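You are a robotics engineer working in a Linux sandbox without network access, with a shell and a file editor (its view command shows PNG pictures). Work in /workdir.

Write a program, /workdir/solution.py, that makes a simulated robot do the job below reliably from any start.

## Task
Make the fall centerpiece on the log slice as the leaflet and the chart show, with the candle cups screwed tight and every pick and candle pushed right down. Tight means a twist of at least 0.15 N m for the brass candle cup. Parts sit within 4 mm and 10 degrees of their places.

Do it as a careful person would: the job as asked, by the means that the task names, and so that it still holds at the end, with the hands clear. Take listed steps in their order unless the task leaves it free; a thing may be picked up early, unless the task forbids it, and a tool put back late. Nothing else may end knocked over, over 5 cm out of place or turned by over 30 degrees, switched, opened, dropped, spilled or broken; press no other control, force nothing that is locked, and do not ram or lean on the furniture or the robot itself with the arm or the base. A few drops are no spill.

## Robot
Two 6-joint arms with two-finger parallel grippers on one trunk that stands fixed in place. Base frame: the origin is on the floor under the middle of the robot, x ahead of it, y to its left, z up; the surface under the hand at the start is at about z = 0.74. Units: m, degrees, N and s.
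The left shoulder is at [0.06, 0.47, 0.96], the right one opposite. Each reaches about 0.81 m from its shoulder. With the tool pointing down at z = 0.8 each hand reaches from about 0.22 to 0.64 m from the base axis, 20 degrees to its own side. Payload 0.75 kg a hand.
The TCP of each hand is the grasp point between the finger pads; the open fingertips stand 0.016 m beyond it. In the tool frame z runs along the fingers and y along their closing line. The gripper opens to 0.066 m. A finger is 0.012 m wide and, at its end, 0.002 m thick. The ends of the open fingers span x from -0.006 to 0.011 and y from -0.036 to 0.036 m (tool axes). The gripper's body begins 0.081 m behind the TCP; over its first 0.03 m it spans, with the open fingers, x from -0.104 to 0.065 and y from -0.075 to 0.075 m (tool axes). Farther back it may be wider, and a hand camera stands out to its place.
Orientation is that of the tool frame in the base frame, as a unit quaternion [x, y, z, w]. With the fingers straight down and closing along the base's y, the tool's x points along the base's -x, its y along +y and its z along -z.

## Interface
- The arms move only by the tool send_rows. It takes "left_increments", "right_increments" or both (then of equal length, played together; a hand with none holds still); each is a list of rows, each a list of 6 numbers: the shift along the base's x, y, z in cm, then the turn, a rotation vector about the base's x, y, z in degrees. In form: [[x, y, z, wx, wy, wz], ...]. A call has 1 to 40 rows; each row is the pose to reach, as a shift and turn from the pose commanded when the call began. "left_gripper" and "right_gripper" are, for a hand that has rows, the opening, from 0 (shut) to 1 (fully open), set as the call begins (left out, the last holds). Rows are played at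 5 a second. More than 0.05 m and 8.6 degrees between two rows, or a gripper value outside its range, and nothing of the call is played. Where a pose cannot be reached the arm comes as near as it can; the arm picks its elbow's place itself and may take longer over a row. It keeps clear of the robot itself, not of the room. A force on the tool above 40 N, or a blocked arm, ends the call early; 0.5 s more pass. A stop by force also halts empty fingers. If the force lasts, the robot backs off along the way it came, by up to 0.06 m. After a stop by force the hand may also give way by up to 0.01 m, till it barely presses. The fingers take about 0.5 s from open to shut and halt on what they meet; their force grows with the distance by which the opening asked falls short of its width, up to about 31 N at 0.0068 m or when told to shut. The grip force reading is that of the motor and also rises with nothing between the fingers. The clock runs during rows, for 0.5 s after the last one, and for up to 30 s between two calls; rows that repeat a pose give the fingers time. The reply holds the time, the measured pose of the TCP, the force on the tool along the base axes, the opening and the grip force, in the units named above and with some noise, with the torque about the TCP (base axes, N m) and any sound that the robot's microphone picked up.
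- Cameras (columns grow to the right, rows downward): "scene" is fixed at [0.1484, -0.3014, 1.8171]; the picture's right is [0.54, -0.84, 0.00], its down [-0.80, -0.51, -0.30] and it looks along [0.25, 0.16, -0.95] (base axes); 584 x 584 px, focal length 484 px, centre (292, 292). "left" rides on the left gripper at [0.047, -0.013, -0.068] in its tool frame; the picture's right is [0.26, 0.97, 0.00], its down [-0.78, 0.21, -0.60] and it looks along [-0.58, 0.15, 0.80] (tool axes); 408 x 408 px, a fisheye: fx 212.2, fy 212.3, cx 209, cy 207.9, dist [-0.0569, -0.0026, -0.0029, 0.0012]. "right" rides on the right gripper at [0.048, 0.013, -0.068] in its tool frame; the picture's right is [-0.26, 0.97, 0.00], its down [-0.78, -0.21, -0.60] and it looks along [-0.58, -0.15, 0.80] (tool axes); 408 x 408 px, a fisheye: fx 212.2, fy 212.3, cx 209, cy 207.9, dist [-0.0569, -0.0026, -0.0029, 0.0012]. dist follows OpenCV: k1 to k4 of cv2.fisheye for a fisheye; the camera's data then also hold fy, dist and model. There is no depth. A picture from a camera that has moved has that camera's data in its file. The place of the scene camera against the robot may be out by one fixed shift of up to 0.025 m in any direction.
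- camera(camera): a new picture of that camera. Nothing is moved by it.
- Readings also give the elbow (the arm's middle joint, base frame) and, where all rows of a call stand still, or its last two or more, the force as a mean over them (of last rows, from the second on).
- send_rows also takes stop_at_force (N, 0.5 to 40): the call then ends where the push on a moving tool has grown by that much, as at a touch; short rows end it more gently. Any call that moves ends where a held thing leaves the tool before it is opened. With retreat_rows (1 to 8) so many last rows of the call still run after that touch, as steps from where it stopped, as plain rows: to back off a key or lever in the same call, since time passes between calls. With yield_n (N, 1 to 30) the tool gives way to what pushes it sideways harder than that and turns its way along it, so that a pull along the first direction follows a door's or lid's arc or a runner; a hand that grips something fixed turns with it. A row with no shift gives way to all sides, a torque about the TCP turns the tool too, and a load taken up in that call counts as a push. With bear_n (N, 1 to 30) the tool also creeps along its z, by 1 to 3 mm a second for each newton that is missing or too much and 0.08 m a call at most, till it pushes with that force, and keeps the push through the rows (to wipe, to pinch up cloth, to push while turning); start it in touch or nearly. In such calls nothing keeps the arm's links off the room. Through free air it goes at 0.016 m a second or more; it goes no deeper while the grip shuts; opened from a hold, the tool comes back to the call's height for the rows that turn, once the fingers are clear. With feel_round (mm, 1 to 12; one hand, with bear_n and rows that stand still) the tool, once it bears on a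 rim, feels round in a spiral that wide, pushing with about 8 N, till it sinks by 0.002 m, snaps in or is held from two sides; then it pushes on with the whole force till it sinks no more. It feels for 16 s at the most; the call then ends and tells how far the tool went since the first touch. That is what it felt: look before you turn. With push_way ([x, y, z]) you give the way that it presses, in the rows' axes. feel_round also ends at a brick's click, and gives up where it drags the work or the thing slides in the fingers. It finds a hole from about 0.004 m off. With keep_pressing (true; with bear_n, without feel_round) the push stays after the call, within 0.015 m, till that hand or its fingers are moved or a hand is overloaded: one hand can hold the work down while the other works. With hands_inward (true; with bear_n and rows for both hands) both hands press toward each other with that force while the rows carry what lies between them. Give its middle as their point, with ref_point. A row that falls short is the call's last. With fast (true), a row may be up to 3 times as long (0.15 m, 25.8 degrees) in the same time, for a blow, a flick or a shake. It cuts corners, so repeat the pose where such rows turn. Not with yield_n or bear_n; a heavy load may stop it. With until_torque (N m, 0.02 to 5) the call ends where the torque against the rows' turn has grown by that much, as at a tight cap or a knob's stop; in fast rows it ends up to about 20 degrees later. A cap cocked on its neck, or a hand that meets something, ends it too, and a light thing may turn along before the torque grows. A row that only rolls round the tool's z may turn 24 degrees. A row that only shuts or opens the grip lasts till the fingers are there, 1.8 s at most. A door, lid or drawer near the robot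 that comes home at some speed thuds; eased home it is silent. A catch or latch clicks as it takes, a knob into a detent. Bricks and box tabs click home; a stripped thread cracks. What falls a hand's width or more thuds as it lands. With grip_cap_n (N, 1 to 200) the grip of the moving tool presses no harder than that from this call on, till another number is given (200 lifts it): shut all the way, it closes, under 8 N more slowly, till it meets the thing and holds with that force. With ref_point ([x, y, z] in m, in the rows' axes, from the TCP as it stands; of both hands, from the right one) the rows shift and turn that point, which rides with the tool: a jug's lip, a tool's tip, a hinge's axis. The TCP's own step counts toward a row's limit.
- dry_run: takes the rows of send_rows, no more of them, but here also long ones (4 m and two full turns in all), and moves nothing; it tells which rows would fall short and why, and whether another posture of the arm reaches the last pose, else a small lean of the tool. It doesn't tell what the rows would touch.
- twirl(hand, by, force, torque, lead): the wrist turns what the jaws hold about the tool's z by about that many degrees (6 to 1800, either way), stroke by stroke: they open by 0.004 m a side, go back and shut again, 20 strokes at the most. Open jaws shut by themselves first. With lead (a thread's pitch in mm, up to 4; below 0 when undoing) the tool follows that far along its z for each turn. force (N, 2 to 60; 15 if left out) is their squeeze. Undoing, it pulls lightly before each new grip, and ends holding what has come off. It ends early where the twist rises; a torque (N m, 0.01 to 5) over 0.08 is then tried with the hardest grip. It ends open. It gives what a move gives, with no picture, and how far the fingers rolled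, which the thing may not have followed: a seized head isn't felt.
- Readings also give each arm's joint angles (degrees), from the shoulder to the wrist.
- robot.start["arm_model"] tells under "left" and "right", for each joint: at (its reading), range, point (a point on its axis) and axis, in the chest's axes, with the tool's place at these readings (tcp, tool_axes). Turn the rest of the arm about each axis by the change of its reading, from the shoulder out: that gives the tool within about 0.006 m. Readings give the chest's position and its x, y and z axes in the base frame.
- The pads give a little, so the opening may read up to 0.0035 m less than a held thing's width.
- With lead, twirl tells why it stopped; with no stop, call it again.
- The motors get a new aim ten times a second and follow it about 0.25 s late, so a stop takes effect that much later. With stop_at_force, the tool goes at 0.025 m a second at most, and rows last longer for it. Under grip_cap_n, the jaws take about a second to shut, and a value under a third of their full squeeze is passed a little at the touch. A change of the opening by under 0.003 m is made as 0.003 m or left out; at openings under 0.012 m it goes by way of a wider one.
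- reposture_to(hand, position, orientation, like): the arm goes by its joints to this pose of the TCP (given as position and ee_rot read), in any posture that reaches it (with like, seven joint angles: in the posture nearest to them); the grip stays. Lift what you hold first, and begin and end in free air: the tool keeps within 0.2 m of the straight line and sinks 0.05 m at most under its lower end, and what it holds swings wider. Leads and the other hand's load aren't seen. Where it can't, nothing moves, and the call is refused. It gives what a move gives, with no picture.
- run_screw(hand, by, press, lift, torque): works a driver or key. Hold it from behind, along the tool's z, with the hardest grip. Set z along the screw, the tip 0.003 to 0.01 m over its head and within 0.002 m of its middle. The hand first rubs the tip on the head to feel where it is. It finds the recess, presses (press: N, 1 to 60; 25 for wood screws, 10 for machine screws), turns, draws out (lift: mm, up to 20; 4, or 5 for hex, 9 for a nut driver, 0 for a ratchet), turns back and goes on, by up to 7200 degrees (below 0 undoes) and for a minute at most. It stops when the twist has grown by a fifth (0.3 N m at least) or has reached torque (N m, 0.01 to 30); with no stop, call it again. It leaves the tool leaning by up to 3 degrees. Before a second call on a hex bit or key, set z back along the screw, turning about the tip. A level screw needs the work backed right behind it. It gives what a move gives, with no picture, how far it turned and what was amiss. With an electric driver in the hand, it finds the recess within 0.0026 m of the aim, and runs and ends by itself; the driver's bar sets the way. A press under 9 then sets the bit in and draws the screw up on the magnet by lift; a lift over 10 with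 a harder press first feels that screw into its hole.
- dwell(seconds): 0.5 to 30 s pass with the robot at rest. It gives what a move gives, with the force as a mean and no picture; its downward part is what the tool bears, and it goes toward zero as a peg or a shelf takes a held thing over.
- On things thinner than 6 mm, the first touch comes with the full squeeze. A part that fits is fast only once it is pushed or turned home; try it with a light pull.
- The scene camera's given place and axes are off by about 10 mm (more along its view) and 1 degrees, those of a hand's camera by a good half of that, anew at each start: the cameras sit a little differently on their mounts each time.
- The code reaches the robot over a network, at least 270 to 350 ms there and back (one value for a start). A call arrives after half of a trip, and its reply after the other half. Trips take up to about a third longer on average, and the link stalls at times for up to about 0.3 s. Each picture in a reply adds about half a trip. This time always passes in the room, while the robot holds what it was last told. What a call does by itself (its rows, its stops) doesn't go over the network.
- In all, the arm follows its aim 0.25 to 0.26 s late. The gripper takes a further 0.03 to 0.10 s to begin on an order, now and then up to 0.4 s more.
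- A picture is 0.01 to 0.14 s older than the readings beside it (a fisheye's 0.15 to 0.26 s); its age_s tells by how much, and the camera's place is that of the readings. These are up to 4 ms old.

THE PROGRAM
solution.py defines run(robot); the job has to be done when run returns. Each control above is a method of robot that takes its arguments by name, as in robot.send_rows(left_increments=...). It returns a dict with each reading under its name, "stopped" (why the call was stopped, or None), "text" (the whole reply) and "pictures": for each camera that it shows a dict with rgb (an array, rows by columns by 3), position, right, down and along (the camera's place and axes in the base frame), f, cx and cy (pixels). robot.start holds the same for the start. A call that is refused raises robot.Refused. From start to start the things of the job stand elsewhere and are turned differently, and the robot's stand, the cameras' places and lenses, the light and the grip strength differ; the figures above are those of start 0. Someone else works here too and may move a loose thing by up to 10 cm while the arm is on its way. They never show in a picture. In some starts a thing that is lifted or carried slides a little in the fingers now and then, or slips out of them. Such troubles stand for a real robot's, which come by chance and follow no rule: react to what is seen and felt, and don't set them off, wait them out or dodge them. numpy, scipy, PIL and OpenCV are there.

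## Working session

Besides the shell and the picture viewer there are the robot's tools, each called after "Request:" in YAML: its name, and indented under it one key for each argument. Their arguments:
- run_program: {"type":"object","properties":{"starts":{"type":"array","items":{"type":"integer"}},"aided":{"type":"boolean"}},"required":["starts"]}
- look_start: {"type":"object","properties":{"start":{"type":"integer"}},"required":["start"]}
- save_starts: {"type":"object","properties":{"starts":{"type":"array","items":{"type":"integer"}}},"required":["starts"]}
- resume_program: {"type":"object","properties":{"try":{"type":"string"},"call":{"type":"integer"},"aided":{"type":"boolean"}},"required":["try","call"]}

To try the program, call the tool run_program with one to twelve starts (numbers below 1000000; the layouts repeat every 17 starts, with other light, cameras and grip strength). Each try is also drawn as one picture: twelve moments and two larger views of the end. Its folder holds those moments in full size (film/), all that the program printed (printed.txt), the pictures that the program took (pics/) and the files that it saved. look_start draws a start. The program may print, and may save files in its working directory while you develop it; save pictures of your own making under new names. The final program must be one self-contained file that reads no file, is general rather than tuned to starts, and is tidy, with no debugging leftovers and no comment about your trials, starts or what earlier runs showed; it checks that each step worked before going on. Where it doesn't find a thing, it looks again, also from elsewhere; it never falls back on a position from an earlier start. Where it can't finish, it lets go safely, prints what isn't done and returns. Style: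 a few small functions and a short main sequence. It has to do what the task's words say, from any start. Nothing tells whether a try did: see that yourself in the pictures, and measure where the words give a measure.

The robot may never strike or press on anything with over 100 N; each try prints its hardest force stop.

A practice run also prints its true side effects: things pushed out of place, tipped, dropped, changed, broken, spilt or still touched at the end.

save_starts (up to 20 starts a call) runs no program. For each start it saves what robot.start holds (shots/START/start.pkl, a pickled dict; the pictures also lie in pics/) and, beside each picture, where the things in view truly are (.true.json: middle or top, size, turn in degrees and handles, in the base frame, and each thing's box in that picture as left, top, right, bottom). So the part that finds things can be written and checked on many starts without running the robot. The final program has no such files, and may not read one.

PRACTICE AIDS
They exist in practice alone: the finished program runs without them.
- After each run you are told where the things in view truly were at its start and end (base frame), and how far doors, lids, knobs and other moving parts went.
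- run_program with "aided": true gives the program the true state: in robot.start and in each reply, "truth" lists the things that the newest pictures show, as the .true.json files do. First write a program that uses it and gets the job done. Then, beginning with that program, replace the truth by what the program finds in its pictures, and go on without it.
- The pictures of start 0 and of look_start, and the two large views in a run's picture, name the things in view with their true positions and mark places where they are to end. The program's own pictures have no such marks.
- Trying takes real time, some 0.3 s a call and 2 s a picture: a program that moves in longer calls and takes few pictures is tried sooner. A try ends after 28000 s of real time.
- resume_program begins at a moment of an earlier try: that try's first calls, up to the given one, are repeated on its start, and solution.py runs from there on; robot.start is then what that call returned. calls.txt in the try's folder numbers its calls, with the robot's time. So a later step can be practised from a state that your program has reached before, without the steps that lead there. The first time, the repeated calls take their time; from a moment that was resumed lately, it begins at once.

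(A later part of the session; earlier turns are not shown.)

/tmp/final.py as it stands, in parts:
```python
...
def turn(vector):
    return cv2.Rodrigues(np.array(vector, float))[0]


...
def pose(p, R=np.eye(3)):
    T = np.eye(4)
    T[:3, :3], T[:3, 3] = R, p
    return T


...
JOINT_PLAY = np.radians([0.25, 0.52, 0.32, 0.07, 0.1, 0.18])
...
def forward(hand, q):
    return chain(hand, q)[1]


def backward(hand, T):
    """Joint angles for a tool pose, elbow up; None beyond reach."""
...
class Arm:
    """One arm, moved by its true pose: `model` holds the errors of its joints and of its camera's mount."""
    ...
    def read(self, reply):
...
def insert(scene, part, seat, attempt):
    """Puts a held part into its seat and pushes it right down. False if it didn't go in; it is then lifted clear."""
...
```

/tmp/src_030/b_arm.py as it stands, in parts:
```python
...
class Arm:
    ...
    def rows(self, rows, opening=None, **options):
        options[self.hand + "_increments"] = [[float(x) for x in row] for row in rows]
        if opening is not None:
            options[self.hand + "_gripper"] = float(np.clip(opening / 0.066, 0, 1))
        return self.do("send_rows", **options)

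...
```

```bash
cd /workdir && cat > /tmp/aims.py <<'E'
import sys; sys.path.insert(0,'/workdir/dev')
from kit import *
run,hand,a,b=sys.argv[1],sys.argv[2],int(sys.argv[3]),int(sys.argv[4])
start,lg=pickle.load(open('runs/%s/log.pkl'%run,'rb'))
arm=Arm.__new__(Arm); arm.hand=hand; arm.read(start); aim=forward(hand,arm.at_rest)
for i,(name,k,r) in enumerate(lg[:b],1):
    if name!='send_rows': continue
    arm.read(r); rows=k.get(hand+'_increments')
    if not rows: continue
    w=np.array(rows[-1]); aim=pose(aim[:3,3]+w[:3]/100,turn(np.radians(w[3:]))@aim[:3,:3]); qa=backward(hand,aim)
    if i>=a: print(i,'n%2d'%len(rows),'q',np.degrees(arm.q).round(2),'slack/play',((qa-arm.at_rest)/JOINT_PLAY).round(1),'p',(1e3*forward(hand,arm.q)[:3,3]).round(1),'w%.0f'%(1e3*arm.width),'Tz',r[hand+'_ft_torque'][2],'STOP'*bool(r['stopped']))
    if r['stopped'] or 'out of reach' in r['text']: aim=forward(hand,arm.at_rest)
E
python3 /tmp/aims.py 033_start103 right 574 612
```

```text
574 n 3 q [ 46.64  61.26  39.33   2.58  77.81 104.95] slack/play [ 0.6  0.1 -1.2  1.   1.6  5.5] p [460.2 -33.4 797.4] w42 Tz -0.01 
575 n40 q [  46.65   61.38   38.12    2.93   78.62 -129.52] slack/play [ 0.6 -0.2  0.7 -1.4 -2.7  3.5] p [460.7 -30.9 802.5] w42 Tz -0.05 
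576 n 6 q [  46.64   61.24   38.3     2.95   78.41 -159.69] slack/play [ 0.6  0.1  0.1 -1.7 -0.4  4.5] p [461.  -30.7 803. ] w42 Tz -0.03 
577 n 3 q [  46.69   61.29   38.39    2.84   78.74 -159.37] slack/play [ 0.5  0.   2.1 -2.8 -7.5  6.8] p [459.7 -31.8 802. ] w42 Tz 0.04 
578 n 3 q [  46.65   61.38   38.23    2.68   78.76 -159.26] slack/play [ 0.6 -0.1  2.6 -0.5 -7.8  6.2] p [460.6 -32.2 801.8] w27 Tz 0.01 
579 n40 q [46.57 60.8  39.57  2.45 77.1  80.66] slack/play [ 0.9  0.9 -0.   4.1  3.3  7.1] p [462.9 -32.3 800.9] w27 Tz 0.09 
580 n 5 q [ 46.53  60.82  39.57   2.57  77.17 104.74] slack/play [ 1.1  0.8 -0.   2.4  2.5  6.7] p [462.7 -32.5 800.7] w27 Tz 0.11 
581 n 3 q [ 46.6   60.99  39.58   2.65  77.61 104.79] slack/play [ 0.8  0.5 -0.   1.2 -1.9  6.3] p [460.6 -33.3 798.9] w42 Tz 0.05 
582 n40 q [  46.69   61.62   38.24    2.96   78.73 -129.38] slack/play [ 0.6  0.3  0.6 -1.6 -5.6  2.7] p [459.2 -31.7 799.3] w42 Tz -0.06 
583 n 6 q [  46.71   61.85   38.11    2.68   78.41 -159.11] slack/play [ 0.6 -0.1  1.   2.4 -2.2  1.3] p [460.5 -31.5 797.6] w42 Tz 0.0 
584 n 3 q [  46.71   61.96   38.66    2.92   77.89 -159.29] slack/play [ 0.3 -2.2  1.4  0.3 -1.3  4.3] p [459.3 -31.6 793.7] w42 Tz 0.04 
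585 n 3 q [  46.64   61.8    39.      2.76   77.67 -159.34] slack/play [ 0.6 -1.9  0.3  2.5  0.9  4.5] p [460.  -32.7 793.5] w27 Tz 0.02 
586 n40 q [46.49 61.37 39.97  2.67 77.78 80.75] slack/play [ 1.2 -1.8 -3.3  4.   0.   6.2] p [459.  -36.5 792.9] w27 Tz 0.08 
587 n 5 q [ 46.49  61.42  39.83   2.7   78.12 104.93] slack/play [ 1.2 -1.9 -2.8  3.5 -3.5  5.2] p [458.4 -36.9 793.1] w27 Tz 0.08 
588 n 3 q [ 46.57  61.19  39.82   2.73  77.3  104.99] slack/play [ 0.9 -1.5 -2.7  3.   4.7  4.9] p [460.2 -33.7 795.6] w42 Tz 0.01 
589 n40 q [  46.85   61.89   37.84    3.13   78.85 -129.36] slack/play [ 0.1 -0.   0.5 -2.2 -4.2  2.6] p [458.  -29.8 798.7] w42 Tz 0.01 
590 n 6 q [  46.85   61.85   37.76    2.87   79.05 -159.32] slack/play [ 0.1  0.   0.8  1.5 -6.   2.4] p [458.5 -30.6 799.4] w42 Tz -0.01 
591 n 3 q [  46.65   61.92   38.98    2.83   77.26 -159.24] slack/play [-1.  -2.   0.6 -1.9  0.6  4.1] p [460.6 -31.6 792.5] w42 Tz -0.01 
592 n 3 q [  46.59   62.     38.75    2.63   77.53 -159.25] slack/play [-0.8 -2.1  1.3  1.  -2.2  4.1] p [461.4 -32.6 792.8] w25 Tz -0.01 
593 n40 q [47.36 61.29 40.31  3.4  77.1  80.25] slack/play [-3.6 -1.6 -3.2 -8.2  4.5  8.6] p [451.3 -28.  792.2] w25 Tz 0.09 
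594 n 5 q [ 47.38  61.41  40.04   3.3   77.   104.22] slack/play [-3.7 -1.8 -2.4 -6.8  5.4  8.7] p [452.2 -27.2 792.3] w24 Tz 0.07 
595 n 3 q [ 46.41  61.34  39.89   3.    77.05 104.6 ] slack/play [ 0.2 -1.6 -1.9 -2.4  5.   6.6] p [460.9 -34.1 793.8] w42 Tz 0.04 
596 n40 q [  46.74   61.93   37.7     2.72   79.06 -129.28] slack/play [ 0.6  0.   1.6 -1.7 -7.   2.2] p [459.7 -31.7 798.9] w42 Tz -0.04 
597 n 6 q [  46.75   61.92   37.67    2.62   79.11 -159.37] slack/play [ 0.6  0.   1.7 -0.2 -7.4  2.7] p [459.9 -31.9 799.2] w42 Tz -0.01 
598 n 3 q [  46.77   62.2    38.24    2.75   78.04 -159.31] slack/play [ 0.1 -2.4  3.7  1.2 -8.3  4.7] p [459.7 -31.1 793.4] w42 Tz -0.02 
599 n 3 q [  46.62   61.72   39.21    2.83   77.23 -159.51] slack/play [ 0.7 -1.5  0.7  0.1 -0.2  5.8] p [460.6 -32.1 793.3] w27 Tz 0.0 
600 n40 q [  46.72   61.85   38.93    2.62   78.12 -142.06] slack/play [   0.5   -2.2    0.5    2.2   -3.7 1244.4] p [458.8 -33.5 793.3] w27 Tz -0.23 STOP
601 n 3 q [  46.71   61.98   38.86    2.55   77.82 -142.29] slack/play [ 0.  -0.2  0.2  1.   3.   1.3] p [459.7 -33.  792.4] w42 Tz -0.04 
602 n 5 q [  46.68   61.81   38.69    3.09   78.05 -159.82] slack/play [-0.1 -1.7  0.8 -3.6  0.1  3.8] p [458.9 -31.6 795.1] w42 Tz -0.01 
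603 n 3 q [  46.67   61.52   39.11    2.86   77.38 -159.7 ] slack/play [-0.2 -1.8  0.3 -5.   2.8  7.7] p [460.5 -31.3 796. ] w42 Tz 0.05 
604 n 3 q [  46.65   61.56   38.99    2.77   77.52 -159.69] slack/play [-0.1 -1.8  0.6 -3.6  1.5  7.7] p [460.8 -31.7 796.1] w26 Tz 0.09 
605 n 2 q [  46.68   61.59   38.91    2.57   77.5  -157.85] slack/play [-0.2 -2.1  0.5 -0.8  4.2  5.7] p [461.3 -31.7 796.2] w26 Tz 0.06 
606 n 2 q [  46.62   61.47   39.14    2.71   77.39 -156.54] slack/play [-0.1 -1.9 -0.3  0.   8.   6.9] p [461.2 -32.  796.3] w26 Tz 0.14 
607 n 2 q [  46.66   61.32   39.37    2.76   77.78 -155.09] slack/play [-0.2 -1.6 -1.8  0.1  5.4  7.1] p [459.4 -33.  796.6] w26 Tz 0.06 
608 n 2 q [  46.63   61.38   39.22    2.81   77.93 -153.51] slack/play [-0.1 -1.4 -2.9 -0.6  3.8  6.6] p [459.5 -33.1 796.8] w26 Tz 0.09 
609 n 2 q [  46.58   61.38   39.15    2.82   77.79 -151.94] slack/play [ 0.1 -1.3 -3.3 -1.4  3.5  6.3] p [460.4 -32.9 797.1] w26 Tz 0.1 
610 n 2 q [  46.55   61.65   38.57    2.85   78.34 -151.01] slack/play [ 0.5 -1.6 -1.5 -2.5 -2.2  9.5] p [460.5 -33.1 797.3] w26 Tz 0.16 
611 n 2 q [  46.55   61.62   38.66    2.75   78.15 -149.38] slack/play [ 0.9 -1.9 -0.8 -2.4 -6.1  8.7] p [461.  -33.1 797.2] w26 Tz 0.2 
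612 n40 q [  45.05   61.01   38.57    1.81   77.74 -103.97] slack/play [   7.3   -1.     0.2   11.4   -5.3 1031.4] p [477.  -43.5 803.9] w0 Tz -0.02 STOP
```

```bash
cd /workdir && python3 - <<'E'
import sys; sys.path.insert(0,'/workdir/dev')
from kit import *
start,lg=pickle.load(open('runs/033_start103/log.pkl','rb'))
arm=Arm.__new__(Arm); arm.hand='right'
for i in list(range(581,586))+list(range(595,612,2)):
    r=lg[i-1][2]; arm.read(r); q=np.delete(r['right_joint angles'],2); print(i,q,np.degrees(arm.q).round(2),r['right_ee_rot'],r['right_force'])
d=[]
for c in lg:
    if c[0]=='send_rows':
        r=c[2]; arm.read(r); q=np.delete(r['right_joint angles'],2); d.append(np.r_[q[2],np.degrees(arm.q)-q])
d=np.array(d)
for lo,hi in((30,45),(45,70),(70,160)):
    m=(d[:,0]>lo)&(d[:,0]<hi); print(lo,hi,m.sum(),d[m,1:].mean(0).round(2),d[m,1:].std(0).round(2))
E
```

```text
581 [ 46.6  60.9  39.7   2.7  77.5 104.8] [ 46.6   60.99  39.58   2.65  77.61 104.79] [0.49, 0.871, 0.021, -0.018] [-4.1, -6.4, 0.5]
582 [  46.7   61.7   38.1    3.    78.8 -129.5] [  46.69   61.62   38.24    2.96   78.73 -129.38] [0.999, -0.039, -0.011, -0.026] [-4.9, -5.8, 0.0]
583 [  46.7   61.8   38.1    2.8   78.4 -159.2] [  46.71   61.85   38.11    2.68   78.41 -159.11] [0.975, 0.219, -0.001, -0.027] [-1.1, -1.7, 0.4]
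584 [  46.7   61.9   38.8    2.9   77.7 -159.4] [  46.71   61.96   38.66    2.92   77.89 -159.29] [0.975, 0.22, -0.003, -0.028] [3.9, 4.3, -1.4]
585 [  46.7   61.8   39.1    2.7   77.5 -159.3] [  46.64   61.8    39.      2.76   77.67 -159.34] [0.975, 0.22, -0.002, -0.027] [6.9, 5.9, 0.6]
595 [ 46.4  61.2  40.1   3.1  76.9 104.5] [ 46.41  61.34  39.89   3.    77.05 104.6 ] [0.491, 0.871, 0.021, -0.021] [2.7, 3.1, -1.3]
597 [  46.8   62.    37.6    2.6   79.1 -159.4] [  46.75   61.92   37.67    2.62   79.11 -159.37] [0.975, 0.222, -0.003, -0.025] [-4.8, -5.0, 0.1]
599 [  46.7   61.8   39.1    2.8   77.3 -159.4] [  46.62   61.72   39.21    2.83   77.23 -159.51] [0.975, 0.221, 0.0, -0.029] [4.3, 4.6, 0.4]
601 [  46.7   61.9   39.     2.5   77.7 -142.3] [  46.71   61.98   38.86    2.55   77.82 -142.29] [0.997, 0.074, -0.006, -0.024] [2.9, 3.7, 0.5]
603 [  46.7   61.5   39.1    2.8   77.3 -159.8] [  46.67   61.52   39.11    2.86   77.38 -159.7 ] [0.974, 0.223, 0.001, -0.03] [5.7, 5.0, -0.8]
605 [  46.7   61.5   39.2    2.6   77.2 -157.9] [  46.68   61.59   38.91    2.57   77.5  -157.85] [0.978, 0.208, 0.002, -0.028] [5.1, 5.8, -1.0]
607 [  46.7   61.4   39.3    2.7   77.8 -155.1] [  46.66   61.32   39.37    2.76   77.78 -155.09] [0.983, 0.184, -0.003, -0.027] [-1.3, -1.6, -5.3]
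609 [  46.6   61.5   39.     2.8   77.9 -152. ] [  46.58   61.38   39.15    2.82   77.79 -151.94] [0.987, 0.156, -0.003, -0.028] [2.3, 1.2, 0.0]
611 [  46.5   61.7   38.6    2.8   78.2 -149.4] [  46.55   61.62   38.66    2.75   78.15 -149.38] [0.991, 0.134, -0.004, -0.027] [-3.3, -5.7, -2.7]
30 45 249 [-0.   -0.01  0.02 -0.01 -0.01  0.05] [0.04 0.08 0.15 0.07 0.13 0.06]
45 70 99 [ 0.01  0.01 -0.05  0.01  0.06  0.05] [0.03 0.05 0.08 0.06 0.08 0.06]
70 160 428 [ 0.   -0.01  0.01 -0.   -0.03  0.05] [0.05 0.04 0.05 0.07 0.06 0.09]
```

```bash
cd /workdir; wc -l src/*.py; cat src/a_geometry.py src/b_arm.py
```

```text
  193 src/a_geometry.py
  177 src/b_arm.py
  176 src/c_log.py
   80 src/d_parts.py
  199 src/e_vision.py
   71 src/f_survey.py
  219 src/g_plan.py
  150 src/h_handle.py
   77 src/i_regrip.py
  164 src/j_insert.py
  107 src/k_main.py
 1613 total
"""Makes the fall centerpiece on the log slice."""
from functools import lru_cache

import cv2
import numpy as np
from scipy import ndimage
from scipy.optimize import least_squares
from scipy.spatial.distance import cdist
from scipy.spatial.transform import Rotation

TABLE_Z = 0.74
RACK_Z = 0.768
LOG_Z = 0.772
LOG_RADIUS = 0.15
UP = np.array([0.0, 0.0, 1.0])
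STATION = np.array([0.33, 0.0, 1.04])  # where the hands meet


class Trouble(Exception):
    """A step did not work."""


# ---------------------------------------------------------------- geometry

def unit(v):
    v = np.asarray(v, float)
    return v / (np.linalg.norm(v, axis=-1, keepdims=True) + 1e-12)


def norm(v):
    return np.linalg.norm(v, axis=-1)


def angle(a, b):
    """Degrees between two directions."""
    return np.degrees(np.arccos(np.clip(np.sum(unit(a) * unit(b), -1), -1, 1)))


def turn(vector):
    return cv2.Rodrigues(np.array(vector, float))[0]


def turn_vector(R):
    return cv2.Rodrigues(np.ascontiguousarray(R))[0].ravel()


def rot_y(a):
    c, s = np.cos(a), np.sin(a)
    return np.array([[c, 0, s], [0, 1, 0], [-s, 0, c]])


def rot_z(a):
    c, s = np.cos(a), np.sin(a)
    return np.array([[c, -s, 0], [s, c, 0], [0, 0, 1]])


def pose(p, R=np.eye(3)):
    T = np.eye(4)
    T[:3, :3], T[:3, 3] = R, p
    return T


def pose6(v):
    return pose(v[:3], turn(v[3:6]))


def inverse(T):
    return pose(-T[:3, :3].T @ T[:3, 3], T[:3, :3].T)


def apply(T, points):
    return np.asarray(points) @ T[:3, :3].T + T[:3, 3]


def shifted(T, by):
    return pose(T[:3, 3] + by, T[:3, :3])


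def backed(T, by):
    return T @ pose([0, 0, -by])


def align(a, b):
    """The smallest turn that takes direction a to direction b."""
    return turn(unit(np.cross(a, b)) * np.radians(angle(a, b)))


def hand_turn(heading, lean=0.0):
    """Tool axes: fingers down, then leant by `lean` toward `heading`, the camera's way of looking."""
    return rot_z(np.radians(heading)) @ rot_y(np.radians(180 - lean))


def heading_of(v):
    return np.degrees(np.arctan2(v[1], v[0]))


def level(heading):
    return np.array([np.cos(np.radians(heading)), np.sin(np.radians(heading)), 0.0])


def across(axis):
    """Two unit vectors square to the axis."""
    u = unit(np.cross(axis, UP if abs(axis[2]) < 0.9 else [1, 0, 0]))
    return u, np.cross(axis, u)


def ring(radius, degrees):
    """Points of the log's frame at these angles from the sign's slot."""
    a = np.radians(degrees)
    return -radius * np.c_[np.cos(a), np.sin(a), 0 * a]


HOLE_ANGLES = 32 + 26.9 * np.arange(6)
HOLES = ring(0.12, np.r_[0, HOLE_ANGLES, -HOLE_ANGLES])
STUDS = ring(0.042, [60, 180, -60])


# -------------------------------------------------------------- kinematics

SIDE = {"left": 1, "right": -1}
LINKS = np.array([[0, 0, 0], [0.05955, 0, 0.3], [0, 0, 0.2], [0, 0, 0.1], [0, 0, 0.1047], [0, 0, 0.0951]])
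JOINT_TURNS = (rot_z, rot_y, rot_y, rot_z, rot_y, rot_z)
JOINT_LOW = np.radians([-170, -100, 30, -120, 14, -168])
JOINT_HIGH = np.radians([170, 67, 160, 120, 120, 168])
JOINT_PLAY = np.radians([0.25, 0.52, 0.32, 0.07, 0.1, 0.18])
STIFFNESS = np.array([73, 235, 280, 40, 87, 8.0])
MOUNTS = {"left": [0.0486, -0.0135, -0.0676, -0.5433, -0.4165, 1.264],
          "right": [0.0479, 0.0126, -0.0672, -0.4486, -0.5817, 1.7588]}


def shoulder(hand):
    return np.array([0.06, 0.47 * SIDE[hand], 0.96])


def chain(hand, q):
    """The places of the joints, and the tool's pose."""
    R, points = np.eye(3), [shoulder(hand)]
    for joint, link, a in zip(JOINT_TURNS, LINKS, q):
        R = R @ joint(a)
        points.append(points[-1] + R @ link)
    return np.array(points), pose(points[-1], R)


def forward(hand, q):
    return chain(hand, q)[1]


def backward(hand, T):
    """Joint angles for a tool pose, elbow up; None beyond reach."""
    w = T[:3, 3] - 0.1998 * T[:3, 2] - shoulder(hand)
    upper, fore, bend = np.hypot(0.05955, 0.3), 0.3, np.arctan2(0.05955, 0.3)
    c = (w @ w - upper ** 2 - fore ** 2) / (2 * upper * fore)
    if abs(c) > 1:
        return None
    e = np.arccos(c)
    q1 = np.arctan2(w[1], w[0])
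    q2 = np.arctan2(np.hypot(w[0], w[1]), w[2]) - np.arctan2(fore * np.sin(e), upper + fore * c) - bend
    M = (rot_z(q1) @ rot_y(q2 + e + bend)).T @ T[:3, :3]
    return np.array([q1, q2, e + bend, np.arctan2(M[1, 2], M[0, 2]),
                     np.arccos(np.clip(M[2, 2], -1, 1)), np.arctan2(M[2, 1], -M[2, 0])])


def reach(hand, T):
    """Joint angles for a pose that lies well within the joints' ranges, else None."""
    q = backward(hand, T)
    return q if q is not None and (q > JOINT_LOW).all() and (q < JOINT_HIGH).all() else None


def joint_error(q, model):
    """True less read joint angles: fixed offsets, and a part that goes with the weight on each joint."""
    up = (rot_y(q[1] + q[2]) @ rot_z(q[3]) @ rot_y(q[4]))[2]
    fore = np.sin(q[1] + q[2])
    loads = [0, np.sin(q[1]), fore, fore * np.sin(q[3]) * np.sin(q[4]), up[0], 0]
    return model[:6] + model[12:18] * loads


def jacobian(hand, q, point):
    """How a point that rides on the tool, and the tool's turn, follow the joints (6 by 6)."""
    places, R, columns = chain(hand, q)[0], np.eye(3), []
    for joint, place, a in zip(JOINT_TURNS, places, q):
        axis = R[:, 1 if joint is rot_y else 2]
        columns.append(np.r_[np.cross(axis, point - place), axis])
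        R = R @ joint(a)
    return np.array(columns).T


def sag(hand, q):
    """How far the joints have to be aimed beyond these angles to bear the arm's weight."""
    places, tool = chain(hand, q)
    upper = jacobian(hand, q, places[2])[2] * (np.arange(6) < 2)
    return (5.0 * upper + 6.6 * jacobian(hand, q, apply(tool, [0, 0, -0.13]))[2]) / STIFFNESS


# ------------------------------------------------------- arms and cameras

class View:
    """A picture from a hand's camera, and where the camera truly was."""

    def __init__(self, arm, picture):
        self.arm, self.q, self.rgb = arm, arm.q, picture["rgb"]
        self.hands = [(arm.other.tool, arm.other.width)]
        self.focal = np.array([picture["f"], picture["fy"]])
        self.centre = np.array([picture["cx"], picture["cy"]])
        self.dist = np.array(picture["dist"])
        u, _, v = np.linalg.svd(np.array([picture["right"], picture["down"], picture["along"]]).T)
        self.told = inverse(forward(arm.hand, arm.q)) @ pose(picture["position"], u @ v)
        self.tool, self.T = self.poses(arm.model)
        self.hands.append((self.tool, arm.width))

    def poses(self, model):
        """Where the tool and the camera were by this model of the arm's errors."""
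        mount = pose6(MOUNTS[self.arm.hand])
        tool = forward(self.arm.hand, self.q + joint_error(self.q, model)) @ self.told @ inverse(mount)
        return tool, tool @ pose6(model[6:12]) @ mount

    def stretch(self, t):
        k, t2 = self.dist, t * t
        return 1 + t2 * (k[0] + t2 * (k[1] + t2 * (k[2] + t2 * k[3])))

    def project(self, points, T=None):
        p = apply(inverse(self.T if T is None else T), points)
        r = np.hypot(p[..., 0], p[..., 1]) + 1e-12
        t = np.minimum(np.arctan2(r, p[..., 2]), 1.5)
        return p[..., :2] * (t * self.stretch(t) / r)[..., None] * self.focal + self.centre

    def rays(self, pixels):
        x = (np.asarray(pixels, float) - self.centre) / self.focal
        t = bent = norm(x) + 1e-12
        for _ in range(10):
            t = np.minimum(bent / self.stretch(t), 1.5)
        return np.concatenate([x * (np.sin(t) / bent)[..., None], np.cos(t)[..., None]], -1) @ self.T[:3, :3].T

    def on_level(self, pixels, z):
        d = self.rays(pixels)
        return self.T[:3, 3] + d * ((z - self.T[2, 3]) / np.minimum(d[..., 2], -1e-3))[..., None]


class Arm:
    """One arm, moved by its true pose: `model` holds the errors of its joints and of its camera's mount."""

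    USUAL = np.r_[np.zeros(12), np.radians([0, 0.35, 0.1, 0.6, 0.65, 0])]
    SPREAD = np.r_[np.radians([2, 1.5, 1, 3, 3, 3]), [0.01] * 3, np.radians([0.5] * 3),
                   np.radians([0.001, 0.15, 0.2, 0.15, 0.15, 0.001])]

    def __init__(self, robot, hand):
        self.robot, self.hand = robot, hand
        self.model = self.USUAL.copy()
        self.other = None
        self.white = np.full(3, 120.0)
        self.read(robot.start)
        self.aim = self.at_rest

    def read(self, reply):
        self.reply = reply
        self.q = np.radians(np.delete(reply[self.hand + "_joint angles"], 2))
        self.q[[0, 3, 5]] *= -SIDE[self.hand]
        told = pose(reply[self.hand + "_position"], Rotation.from_quat(reply[self.hand + "_ee_rot"]).as_matrix())
        finer = backward(self.hand, told)
        if finer is not None and np.abs(finer - self.q).max() < 0.02:
            self.q = finer
        self.width = reply[self.hand + "_gripper_width"]
        self.force = np.array(reply[self.hand + "_force"])

    @property
    def joints(self):
        return self.q + joint_error(self.q, self.model)

    @property
    def tool(self):
        return forward(self.hand, self.joints)

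    @property
    def at_rest(self):
        """The joints' aims that keep the arm where it is."""
        return self.q + sag(self.hand, self.q)

    @property
    def camera_mount(self):
        return pose6(self.model[6:12]) @ pose6(MOUNTS[self.hand])

    def play(self, aims, opening=None, **options):
        """Aims the joints at these angles, one set a row. False if the arm was stopped or fell short."""
        if opening is not None:
            options[self.hand + "_gripper"] = float(np.clip(opening / 0.066, 0, 1))
        for first in range(0, len(aims), 40):
            start = forward(self.hand, self.aim)
            rows = [np.r_[100 * (T[:3, 3] - start[:3, 3]), np.degrees(turn_vector(T[:3, :3] @ start[:3, :3].T))].tolist()
                    for T in (forward(self.hand, q) for q in aims[first:first + 40])]
            try:
                reply = self.robot.send_rows(**{self.hand + "_increments": rows}, **options)
            except self.robot.Refused as refusal:
                raise Trouble("a move was refused (%s)" % refusal)
            self.read(reply)
            self.other.read(reply)
            self.aim = aims[first:first + 40][-1]
            if "out of reach" in reply["text"]: note("OUT OF REACH", extra(reply))
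            if reply["stopped"] or "out of reach" in reply["text"]:
                self.aim = self.at_rest
                return False
        return True

    def look(self):
        return View(self, self.robot.camera(camera=self.hand)["pictures"][self.hand])

    def follow(self, path, rest=1, **options):
        """Takes the joints from the first of these true angles through the rest, each aimed ahead by its
        friction. False if the arm was stopped."""
        path = np.array([q - joint_error(q, self.model) for q in path])
        slack, aims = np.clip(self.aim - self.at_rest, -JOINT_PLAY - 0.008, JOINT_PLAY + 0.008), [self.aim]
        for q, step, left in zip(path[1:], np.diff(path, axis=0), path[-1] - path):
            way = np.sign(np.where(np.abs(step) > 0.002, step, left * (np.abs(left) > 0.6 * JOINT_PLAY)))
            slack = np.where((way != 0) & (slack * way < JOINT_PLAY), JOINT_PLAY * way, slack)
            aim = q + sag(self.hand, q) + slack
            change = inverse(forward(self.hand, aims[-1])) @ forward(self.hand, aim)
            count = int(max(norm(change[:3, 3]) / 0.035, norm(turn_vector(change[:3, :3])) / 0.125)) + 1
            aims += list(np.linspace(aims[-1], aim, count + 1)[1:])
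        return self.play(aims[1:] + aims[-1:] * rest, **options)

    def swing(self, q, **options):
        """Moves by the joints, in free air."""
        start = self.joints
        poses = [forward(self.hand, start + s * (q - start)) for s in np.linspace(0, 1, 11)]
        need = max(max(norm(b[:3, 3] - a[:3, 3]) / 0.024, norm(turn_vector(b[:3, :3] @ a[:3, :3].T)) / 0.085)
                   for a, b in zip(poses, poses[1:]))
        self.aim = np.clip(self.aim, self.at_rest - JOINT_PLAY - 0.012, self.at_rest + JOINT_PLAY + 0.012)
        return self.follow([start + s * (q - start) for s in eased(int(10 * need) + 2)], **options)

    def line(self, T, step=0.012, **options):
        """Moves the tool along a straight line."""
        start = self.tool
        shift, twist = T[:3, 3] - start[:3, 3], turn_vector(T[:3, :3] @ start[:3, :3].T)
        count = int(max(norm(shift) / step, norm(twist) / 0.08)) + 1
        path = [backward(self.hand, pose(start[:3, 3] + s * shift, turn(s * twist) @ start[:3, :3])) for s in eased(count)]
        if any(q is None for q in path):
            raise Trouble("the way is out of reach")
        return self.follow(path, **options)

    def nudge(self, change, rest=2):
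        """Changes the joints' aims by a little."""
        return self.play([self.aim + change / 2] + [self.aim + change] * rest)

    def steer(self, point, goal, down=0.0, push=0.0):
        """Joint change that brings a point of the tool over the goal, chiefly by the wrist, which has little
        friction, takes it `down` by so much and adds so many newtons of push."""
        place = apply(self.tool, point)
        J = jacobian(self.hand, self.joints, place)
        freedom = np.array([0.15, 0.02, 0.02, 1, 1, 0.01])
        aside = freedom * (J[:2].T @ np.linalg.solve(J[:2] * freedom @ J[:2].T, 0.6 * (goal - place)[:2]))
        sink = J.T @ np.linalg.solve(J @ J.T + np.diag([1e-6] * 3 + [1e-2] * 3), [0, 0, -down, 0, 0, 0])
        return aside + sink - J[2] * push / STIFFNESS

    def lower(self, point, goal, force=5.0):
        """Lets a point of the tool straight down to the goal; stops where it meets something. Gives its height."""
        for _ in range(40):
            height = apply(self.tool, point)[2]
            off = norm((apply(self.tool, point) - goal)[:2])
            if self.force[2] > force or height < goal[2] + 0.0005:
                break
            self.nudge(self.steer(point, goal, min(height - goal[2] + 0.0005, 0.0008 if off > 0.0012 else 0.0025)))
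        return apply(self.tool, point)[2]

    def grip(self, opening, force=200):
        """Opens or shuts the fingers; gives the opening that they come to."""
        self.play([self.aim] * 3, opening=opening, grip_cap_n=force)
        return self.width


def eased(count):
    s = np.linspace(0, 1, count + 1)
    return 0.5 * s + 0.25 * (1 - np.cos(np.pi * s))
```

```bash
cd /workdir; cat src/c_log.py src/d_parts.py
```

```text
# ---------------------------------------------- the log, and calibration on it

def dark_spots(rgb):
    """Middles of the small dark spots that have bare wood all round them."""
    rgb = rgb.astype(np.float32)
    grey = rgb @ np.float32([0.5, 0.4, 0.1])
    ground = cv2.morphologyEx(cv2.GaussianBlur(grey, (0, 0), 0.7), cv2.MORPH_CLOSE, disc(11))
    count, labels, stats, _ = cv2.connectedComponentsWithStats(((grey < 0.7 * ground) & (ground > 45)).astype(np.uint8))
    spots = []
    for i in range(1, count):
        x, y, w, h, area = stats[i]
        if area < 3 or max(w, h) > 44 or min(x, y) < 4 or max(x + w, y + h) > len(grey) - 4:
            continue
        box = np.s_[y - 4:y + h + 4, x - 4:x + w + 4]
        spot = (labels[box] == i).astype(np.uint8)
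        near, wider, widest = (cv2.dilate(spot, np.ones((n, n), np.uint8)) > 0 for n in (3, 5, 7))
        rim, rim_grey = rgb[box][widest & ~wider], grey[box][widest & ~wider]
        wood = (rim[:, 0] > 1.15 * rim[:, 2]) & (rim[:, 1] > 0.66 * rim[:, 0]) & (rim_grey > 0.7 * np.median(rim_grey))
        weight = np.clip(0.85 - grey[box] / (np.median(rim_grey) + 1), 0, 0.6) * near
        if wood.mean() > 0.95 and weight.max() > 0.2:
            rows, columns = np.mgrid[box]
            spots.append([np.average(columns, weights=weight), np.average(rows, weights=weight)])
    return np.array(spots).reshape(-1, 2)


def disc(radius):
    return cv2.getStructuringElement(cv2.MORPH_ELLIPSE, (2 * radius + 1, 2 * radius + 1))


def match_holes(view, spots, log, gates=(12, 6, 2), stiffness=(10, 3)):
    """Pairs spots with the log's holes, from a rough pose: the pose, the holes' numbers, their pixels."""
    x, weights = np.zeros(6), np.repeat(stiffness, 3)
    for gate in gates:
        gaps = norm(view.project(apply(log @ pose6(x), HOLES))[:, None] - spots[None])
        holes = np.flatnonzero(gaps.min(1, initial=1e3) < gate)
        if len(holes) < 3:
            return log, holes[:0], spots[:0]
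        seen = spots[gaps[holes].argmin(1)]
        x = least_squares(lambda x: np.r_[(view.project(apply(log @ pose6(x), HOLES[holes])) - seen).ravel(),
                                          x * weights], x, loss="soft_l1", f_scale=0.5).x
    good = norm(view.project(apply(log @ pose6(x), HOLES[holes])) - seen) < 0.8
    return log @ pose6(x), holes[good], seen[good]


def search_log(view, roughly=None):
    """Finds the ring of holes anywhere in a picture; `roughly`, a pose of the log, narrows its turn."""
    spots = dark_spots(view.rgb)
    places = view.on_level(spots, LOG_Z)
    guesses = []
    for a in places:
        for b in places:
            half = norm(b - a) / 2
            if 0.04 < half < 0.118:
                centre = (a + b) / 2 + np.cross(UP, unit(b - a)) * np.sqrt(0.12 ** 2 - half ** 2)
                guesses.append((np.maximum(0, 1 - np.abs(norm(places - centre) - 0.12) / 0.015).sum(), centre, a))
    best = (None, [], [])
    for _, centre, spot in sorted(guesses, key=lambda g: -g[0])[:3]:
        for hole in HOLES:
            R = rot_z(np.radians(heading_of(spot - centre) - heading_of(hole)))
            if roughly is None or angle(R[:, 0], roughly[:3, 0]) < 14:
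                best = max(best, match_holes(view, spots, pose(centre, R), (16, 8, 3, 2)), key=lambda m: len(m[1]))
    return best


def camera_pose(arm, target, heading, lean, roll, distance, sight=(-0.33, 0, 0.94)):
    """The tool's pose from which its camera sees the target along `sight`, a direction in the tool's axes."""
    R = turn(level(heading) * np.radians(roll)) @ hand_turn(heading, lean)
    return pose(target - R @ (unit(sight) * distance + arm.camera_mount[:3, 3]), R)


def within_reach(arm, T, lowest):
    """Joint angles for this pose, lifted and drawn toward the shoulder as far as need be."""
    T = shifted(T, UP * max(0, lowest - T[2, 3]))
    for _ in range(40):
        q = reach(arm.hand, T)
        if q is not None:
            return q
        T = shifted(T, 0.01 * unit(shoulder(arm.hand) - T[:3, 3]) * [1, 1, 0])
    return None


def park(arm):
    """Draws the arm back to its own side."""
    home = backward(arm.hand, pose([0.30, 0.47 * SIDE[arm.hand], 1.05], hand_turn(0)))
    risen = within_reach(arm, arm.tool, 0.97)
    if arm.tool[2, 3] < 0.96 and risen is not None:
        arm.line(forward(arm.hand, risen), step=0.02)
    if np.abs(home - arm.joints).max() > 0.05:
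        arm.swing(home)


def at_station(arm, roll, point=np.zeros(3)):
    """The pose in which a hand points at the other, its last joint at `roll`, with a point of it at the station."""
    R = hand_turn(-90 * SIDE[arm.hand], 55)
    if roll is not None:
        R = R @ rot_z(np.radians(roll) - backward(arm.hand, pose(STATION, R))[5])
    return pose(STATION - R @ point, R)


def flat(log):
    return pose(np.r_[log[:2, 3], LOG_Z], rot_z(np.radians(heading_of(log[:3, 0]))))


def find_log(arm):
    """Looks about for the log's ring of holes, then squarely at it; gives the log's rough pose."""
    for x, y in ((0.42, -0.08), (0.42, 0.05), (0.42, -0.22), (0.30, -0.08), (0.54, -0.08)):
        target = np.array([x, y, LOG_Z])
        for distance in (0.36, 0.28, 0.32):
            outward = heading_of(target - shoulder(arm.hand))
            arm.swing(within_reach(arm, camera_pose(arm, target, outward, 10, 0, distance), 0.95), rest=3)
            log, holes, _ = search_log(arm.look())
            if len(holes) >= 11 and 0 in holes:
                return flat(log)
            if len(holes) < 5:
                break
            target = flat(log)[:3, 3]
    raise Trouble("the log slice is not to be seen")


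CALIBRATION_POSES = (
    (0, 0, 0, 0.26), (0, 30, 0, 0.30), (40, 25, 15, 0.24), (80, 0, 25, 0.22), (115, -20, 0, 0.25),
    (70, -25, -15, 0.30), (30, -20, 0, 0.22), (0, 5, -30, 0.24), (0, 35, 0, 0.22), (0, 5, 30, 0.24),
    (-30, -20, 0, 0.32), (-70, -25, 15, 0.22), (-115, -20, 0, 0.28), (-80, 0, -25, 0.24), (-40, 25, -15, 0.22),
    (0, 15, 0, 0.36))


def sight_log(arm, log):
    """Looks at the log in many postures; gives (view, holes, pixels) for each."""
    sightings = []
    outward = heading_of(log[:3, 3] - shoulder(arm.hand))
    poses = [camera_pose(arm, log[:3, 3], outward + heading, *rest) for heading, *rest in CALIBRATION_POSES]
    for T in poses + [at_station(arm, roll) for roll in (165, 115, 65, -65, -115, -165)]:
        q = within_reach(arm, T, 0.93)
        if q is not None:
            arm.swing(q, rest=3)
            view = arm.look()
            _, holes, pixels = search_log(view, log)
            if len(holes) >= 6:
                sightings.append((view, holes, pixels))
    if len(sightings) < 8:
        raise Trouble("the %s camera saw too little of the log" % arm.hand)
    return sightings


def fit_arms(arms, sightings, log):
    """Fits both arms' errors and the log's place to the sightings; gives the log's pose and each one's misfit."""
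    def unpack(x):
        models = {arm: Arm.USUAL + Arm.SPREAD * m for arm, m in zip(arms, x[3:].reshape(2, -1))}
        return models, log @ pose([0.05 * x[0], 0.05 * x[1], 0], rot_z(0.2 * x[2]))

    def misfits(x):
        models, place = unpack(x)
        return [(view.project(apply(place, HOLES[holes]), view.poses(models[view.arm])[1]) - pixels).ravel()
                for view, holes, pixels in sightings]

    x = np.r_[0, 0, 0, np.concatenate([(arm.model - Arm.USUAL) / Arm.SPREAD for arm in arms])]
    for loss in ("soft_l1", "cauchy"):
        x = least_squares(lambda x: np.concatenate(misfits(x) + [0.7 * x]), x, loss=loss, max_nfev=40).x
    models, place = unpack(x)
    for arm in arms:
        arm.model = models[arm]
    return place, np.array([np.std(m) for m in misfits(x)])


def calibrate(arms):
    """Learns each arm's errors from its pictures of the log's holes; gives the log's pose."""
    sightings, log = [], None
    for arm in arms:
        park(arm.other)
        log = find_log(arm) if log is None else log
        sightings += sight_log(arm, log)
    log, misfits = fit_arms(arms, sightings, log)
    note("calibration", misfits.round(2), log[:3, 3], heading_of(log[:3, 0]), [arm.model for arm in arms])
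    if np.median(misfits) > 0.8:
        raise Trouble("the arms could not be calibrated")
    return log
# ------------------------------------------------------------------- parts
# A part's frame lies where it is gripped; its z points to the end that goes into the hole.

def solid(*rings):
    """Points on a solid of revolution, from (z, radius) in mm."""
    a = np.radians(np.arange(0, 360, 22.5))
    return np.vstack([np.c_[r * np.cos(a), r * np.sin(a), z + 0 * a] for z, r in rings]) / 1000


def block(x, y, z):
    """The corners of a box, from its spans in mm."""
    return np.stack(np.meshgrid(x, y, z), -1).reshape(-1, 3) / 1000


class Kind:
    """A sort of part: its head's colour and shape, how far its tip lies, its foot's colour and shape."""

    def __init__(self, name, count, colour, head, tip, squeeze, foot=None, foot_colour="green"):
        self.name, self.count, self.colour, self.head, self.squeeze = name, count, colour, head, squeeze
        self.tip = np.array([0, 0, tip / 1000])
        self.radius = norm(head[:, :2]).max()
        self.is_pick = foot is None
        self.foot = solid((tip - 22, 2), (tip, 2)) if foot is None else foot
        self.foot_colour = foot_colour
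        self.body = np.vstack([self.head, self.foot])
        self.push = {"candle": 16, "candle cup": 4}.get(name, 9)


ROSE_HEAD = solid((-13, 12), (-4, 23), (4, 22), (11, 8))
PUMPKIN = Kind("pumpkin", 4, "orange", solid((-15, 11), (-9, 19), (0, 21), (9, 19), (15, 11)), 40, 25)
RED_ROSE = Kind("red rose", 2, "red", ROSE_HEAD, 42, 14)
WHITE_ROSE = Kind("white rose", 2, "white", ROSE_HEAD, 42, 14)
HYDRANGEA = Kind("hydrangea", 2, "green", solid((-20, 7), (-12, 18), (0, 22), (12, 18), (19, 7)), 47, 14)
CONE = Kind("pine cone", 2, "brown", solid((-27, 5), (-12, 17), (5, 21), (18, 11)), 49, 25)
SIGN = Kind("sign", 1, "slate", block((-29, 29), (-3, 3), (-17.5, 17.5)), 43.5, 30,
            block((-8, 8), (-1.3, 1.3), (17.5, 43.5)), "wood")
CUP = Kind("candle cup", 3, "gold", solid((-10, 14.5), (23, 13.5)), 23, 30, solid((13, 13.5), (23, 13.5)), "brass")
CANDLE = Kind("candle", 3, "gold", solid((-29, 1.5), (-15, 9.5), (50, 9.5)), 79, 25, solid((20, 9.7), (79, 9.7)), "brass")
KINDS = (CUP, SIGN, PUMPKIN, RED_ROSE, WHITE_ROSE, HYDRANGEA, CONE, CANDLE)  # in the leaflet's order


class Part:
    """A part at its pose T; or in an arm's hand, at the pose `hold` in the tool's frame."""

    def __init__(self, kind, T, likeness):
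        self.kind, self.T, self.likeness = kind, T, likeness
        self.seat = self.arm = self.hold = None

    @property
    def centre(self):
        return self.T[:3, 3]

    @property
    def axis(self):
        return self.T[:3, 2]

    @property
    def tilt(self):
        return angle(self.axis, -UP)


def distance_to(shape, T, points):
    """How far points lie outside a solid, taken as a drum (or a slab) with rounded edges."""
    p = np.abs(apply(inverse(T), points) - [0, 0, (shape[:, 2].max() + shape[:, 2].min()) / 2])
    (length, radius), height = shape[:, :2].max(0), np.ptp(shape[:, 2]) / 2
    edge = 0.7 * min(radius, height) * (len(shape) > 32)
    a = np.hypot(np.maximum(p[..., 0] - length + radius, 0), p[..., 1]) - radius + edge
    b = p[..., 2] - height + edge
    return np.hypot(np.maximum(a, 0), np.maximum(b, 0)) + np.minimum(np.maximum(a, b), 0) - edge


def pointed(T, axis):
    """The pose, turned so that its z lies along the axis."""
    return pose(T[:3, 3], align(T[:3, 2], axis + 1e-6) @ T[:3, :3])


def directions(count):
    """Unit vectors spread evenly over the sphere."""
    z, a = np.linspace(-1, 1, count), 2.39996 * np.arange(count)
    return np.c_[np.sqrt(1 - z * z) * np.cos(a), np.sqrt(1 - z * z) * np.sin(a), z]
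```

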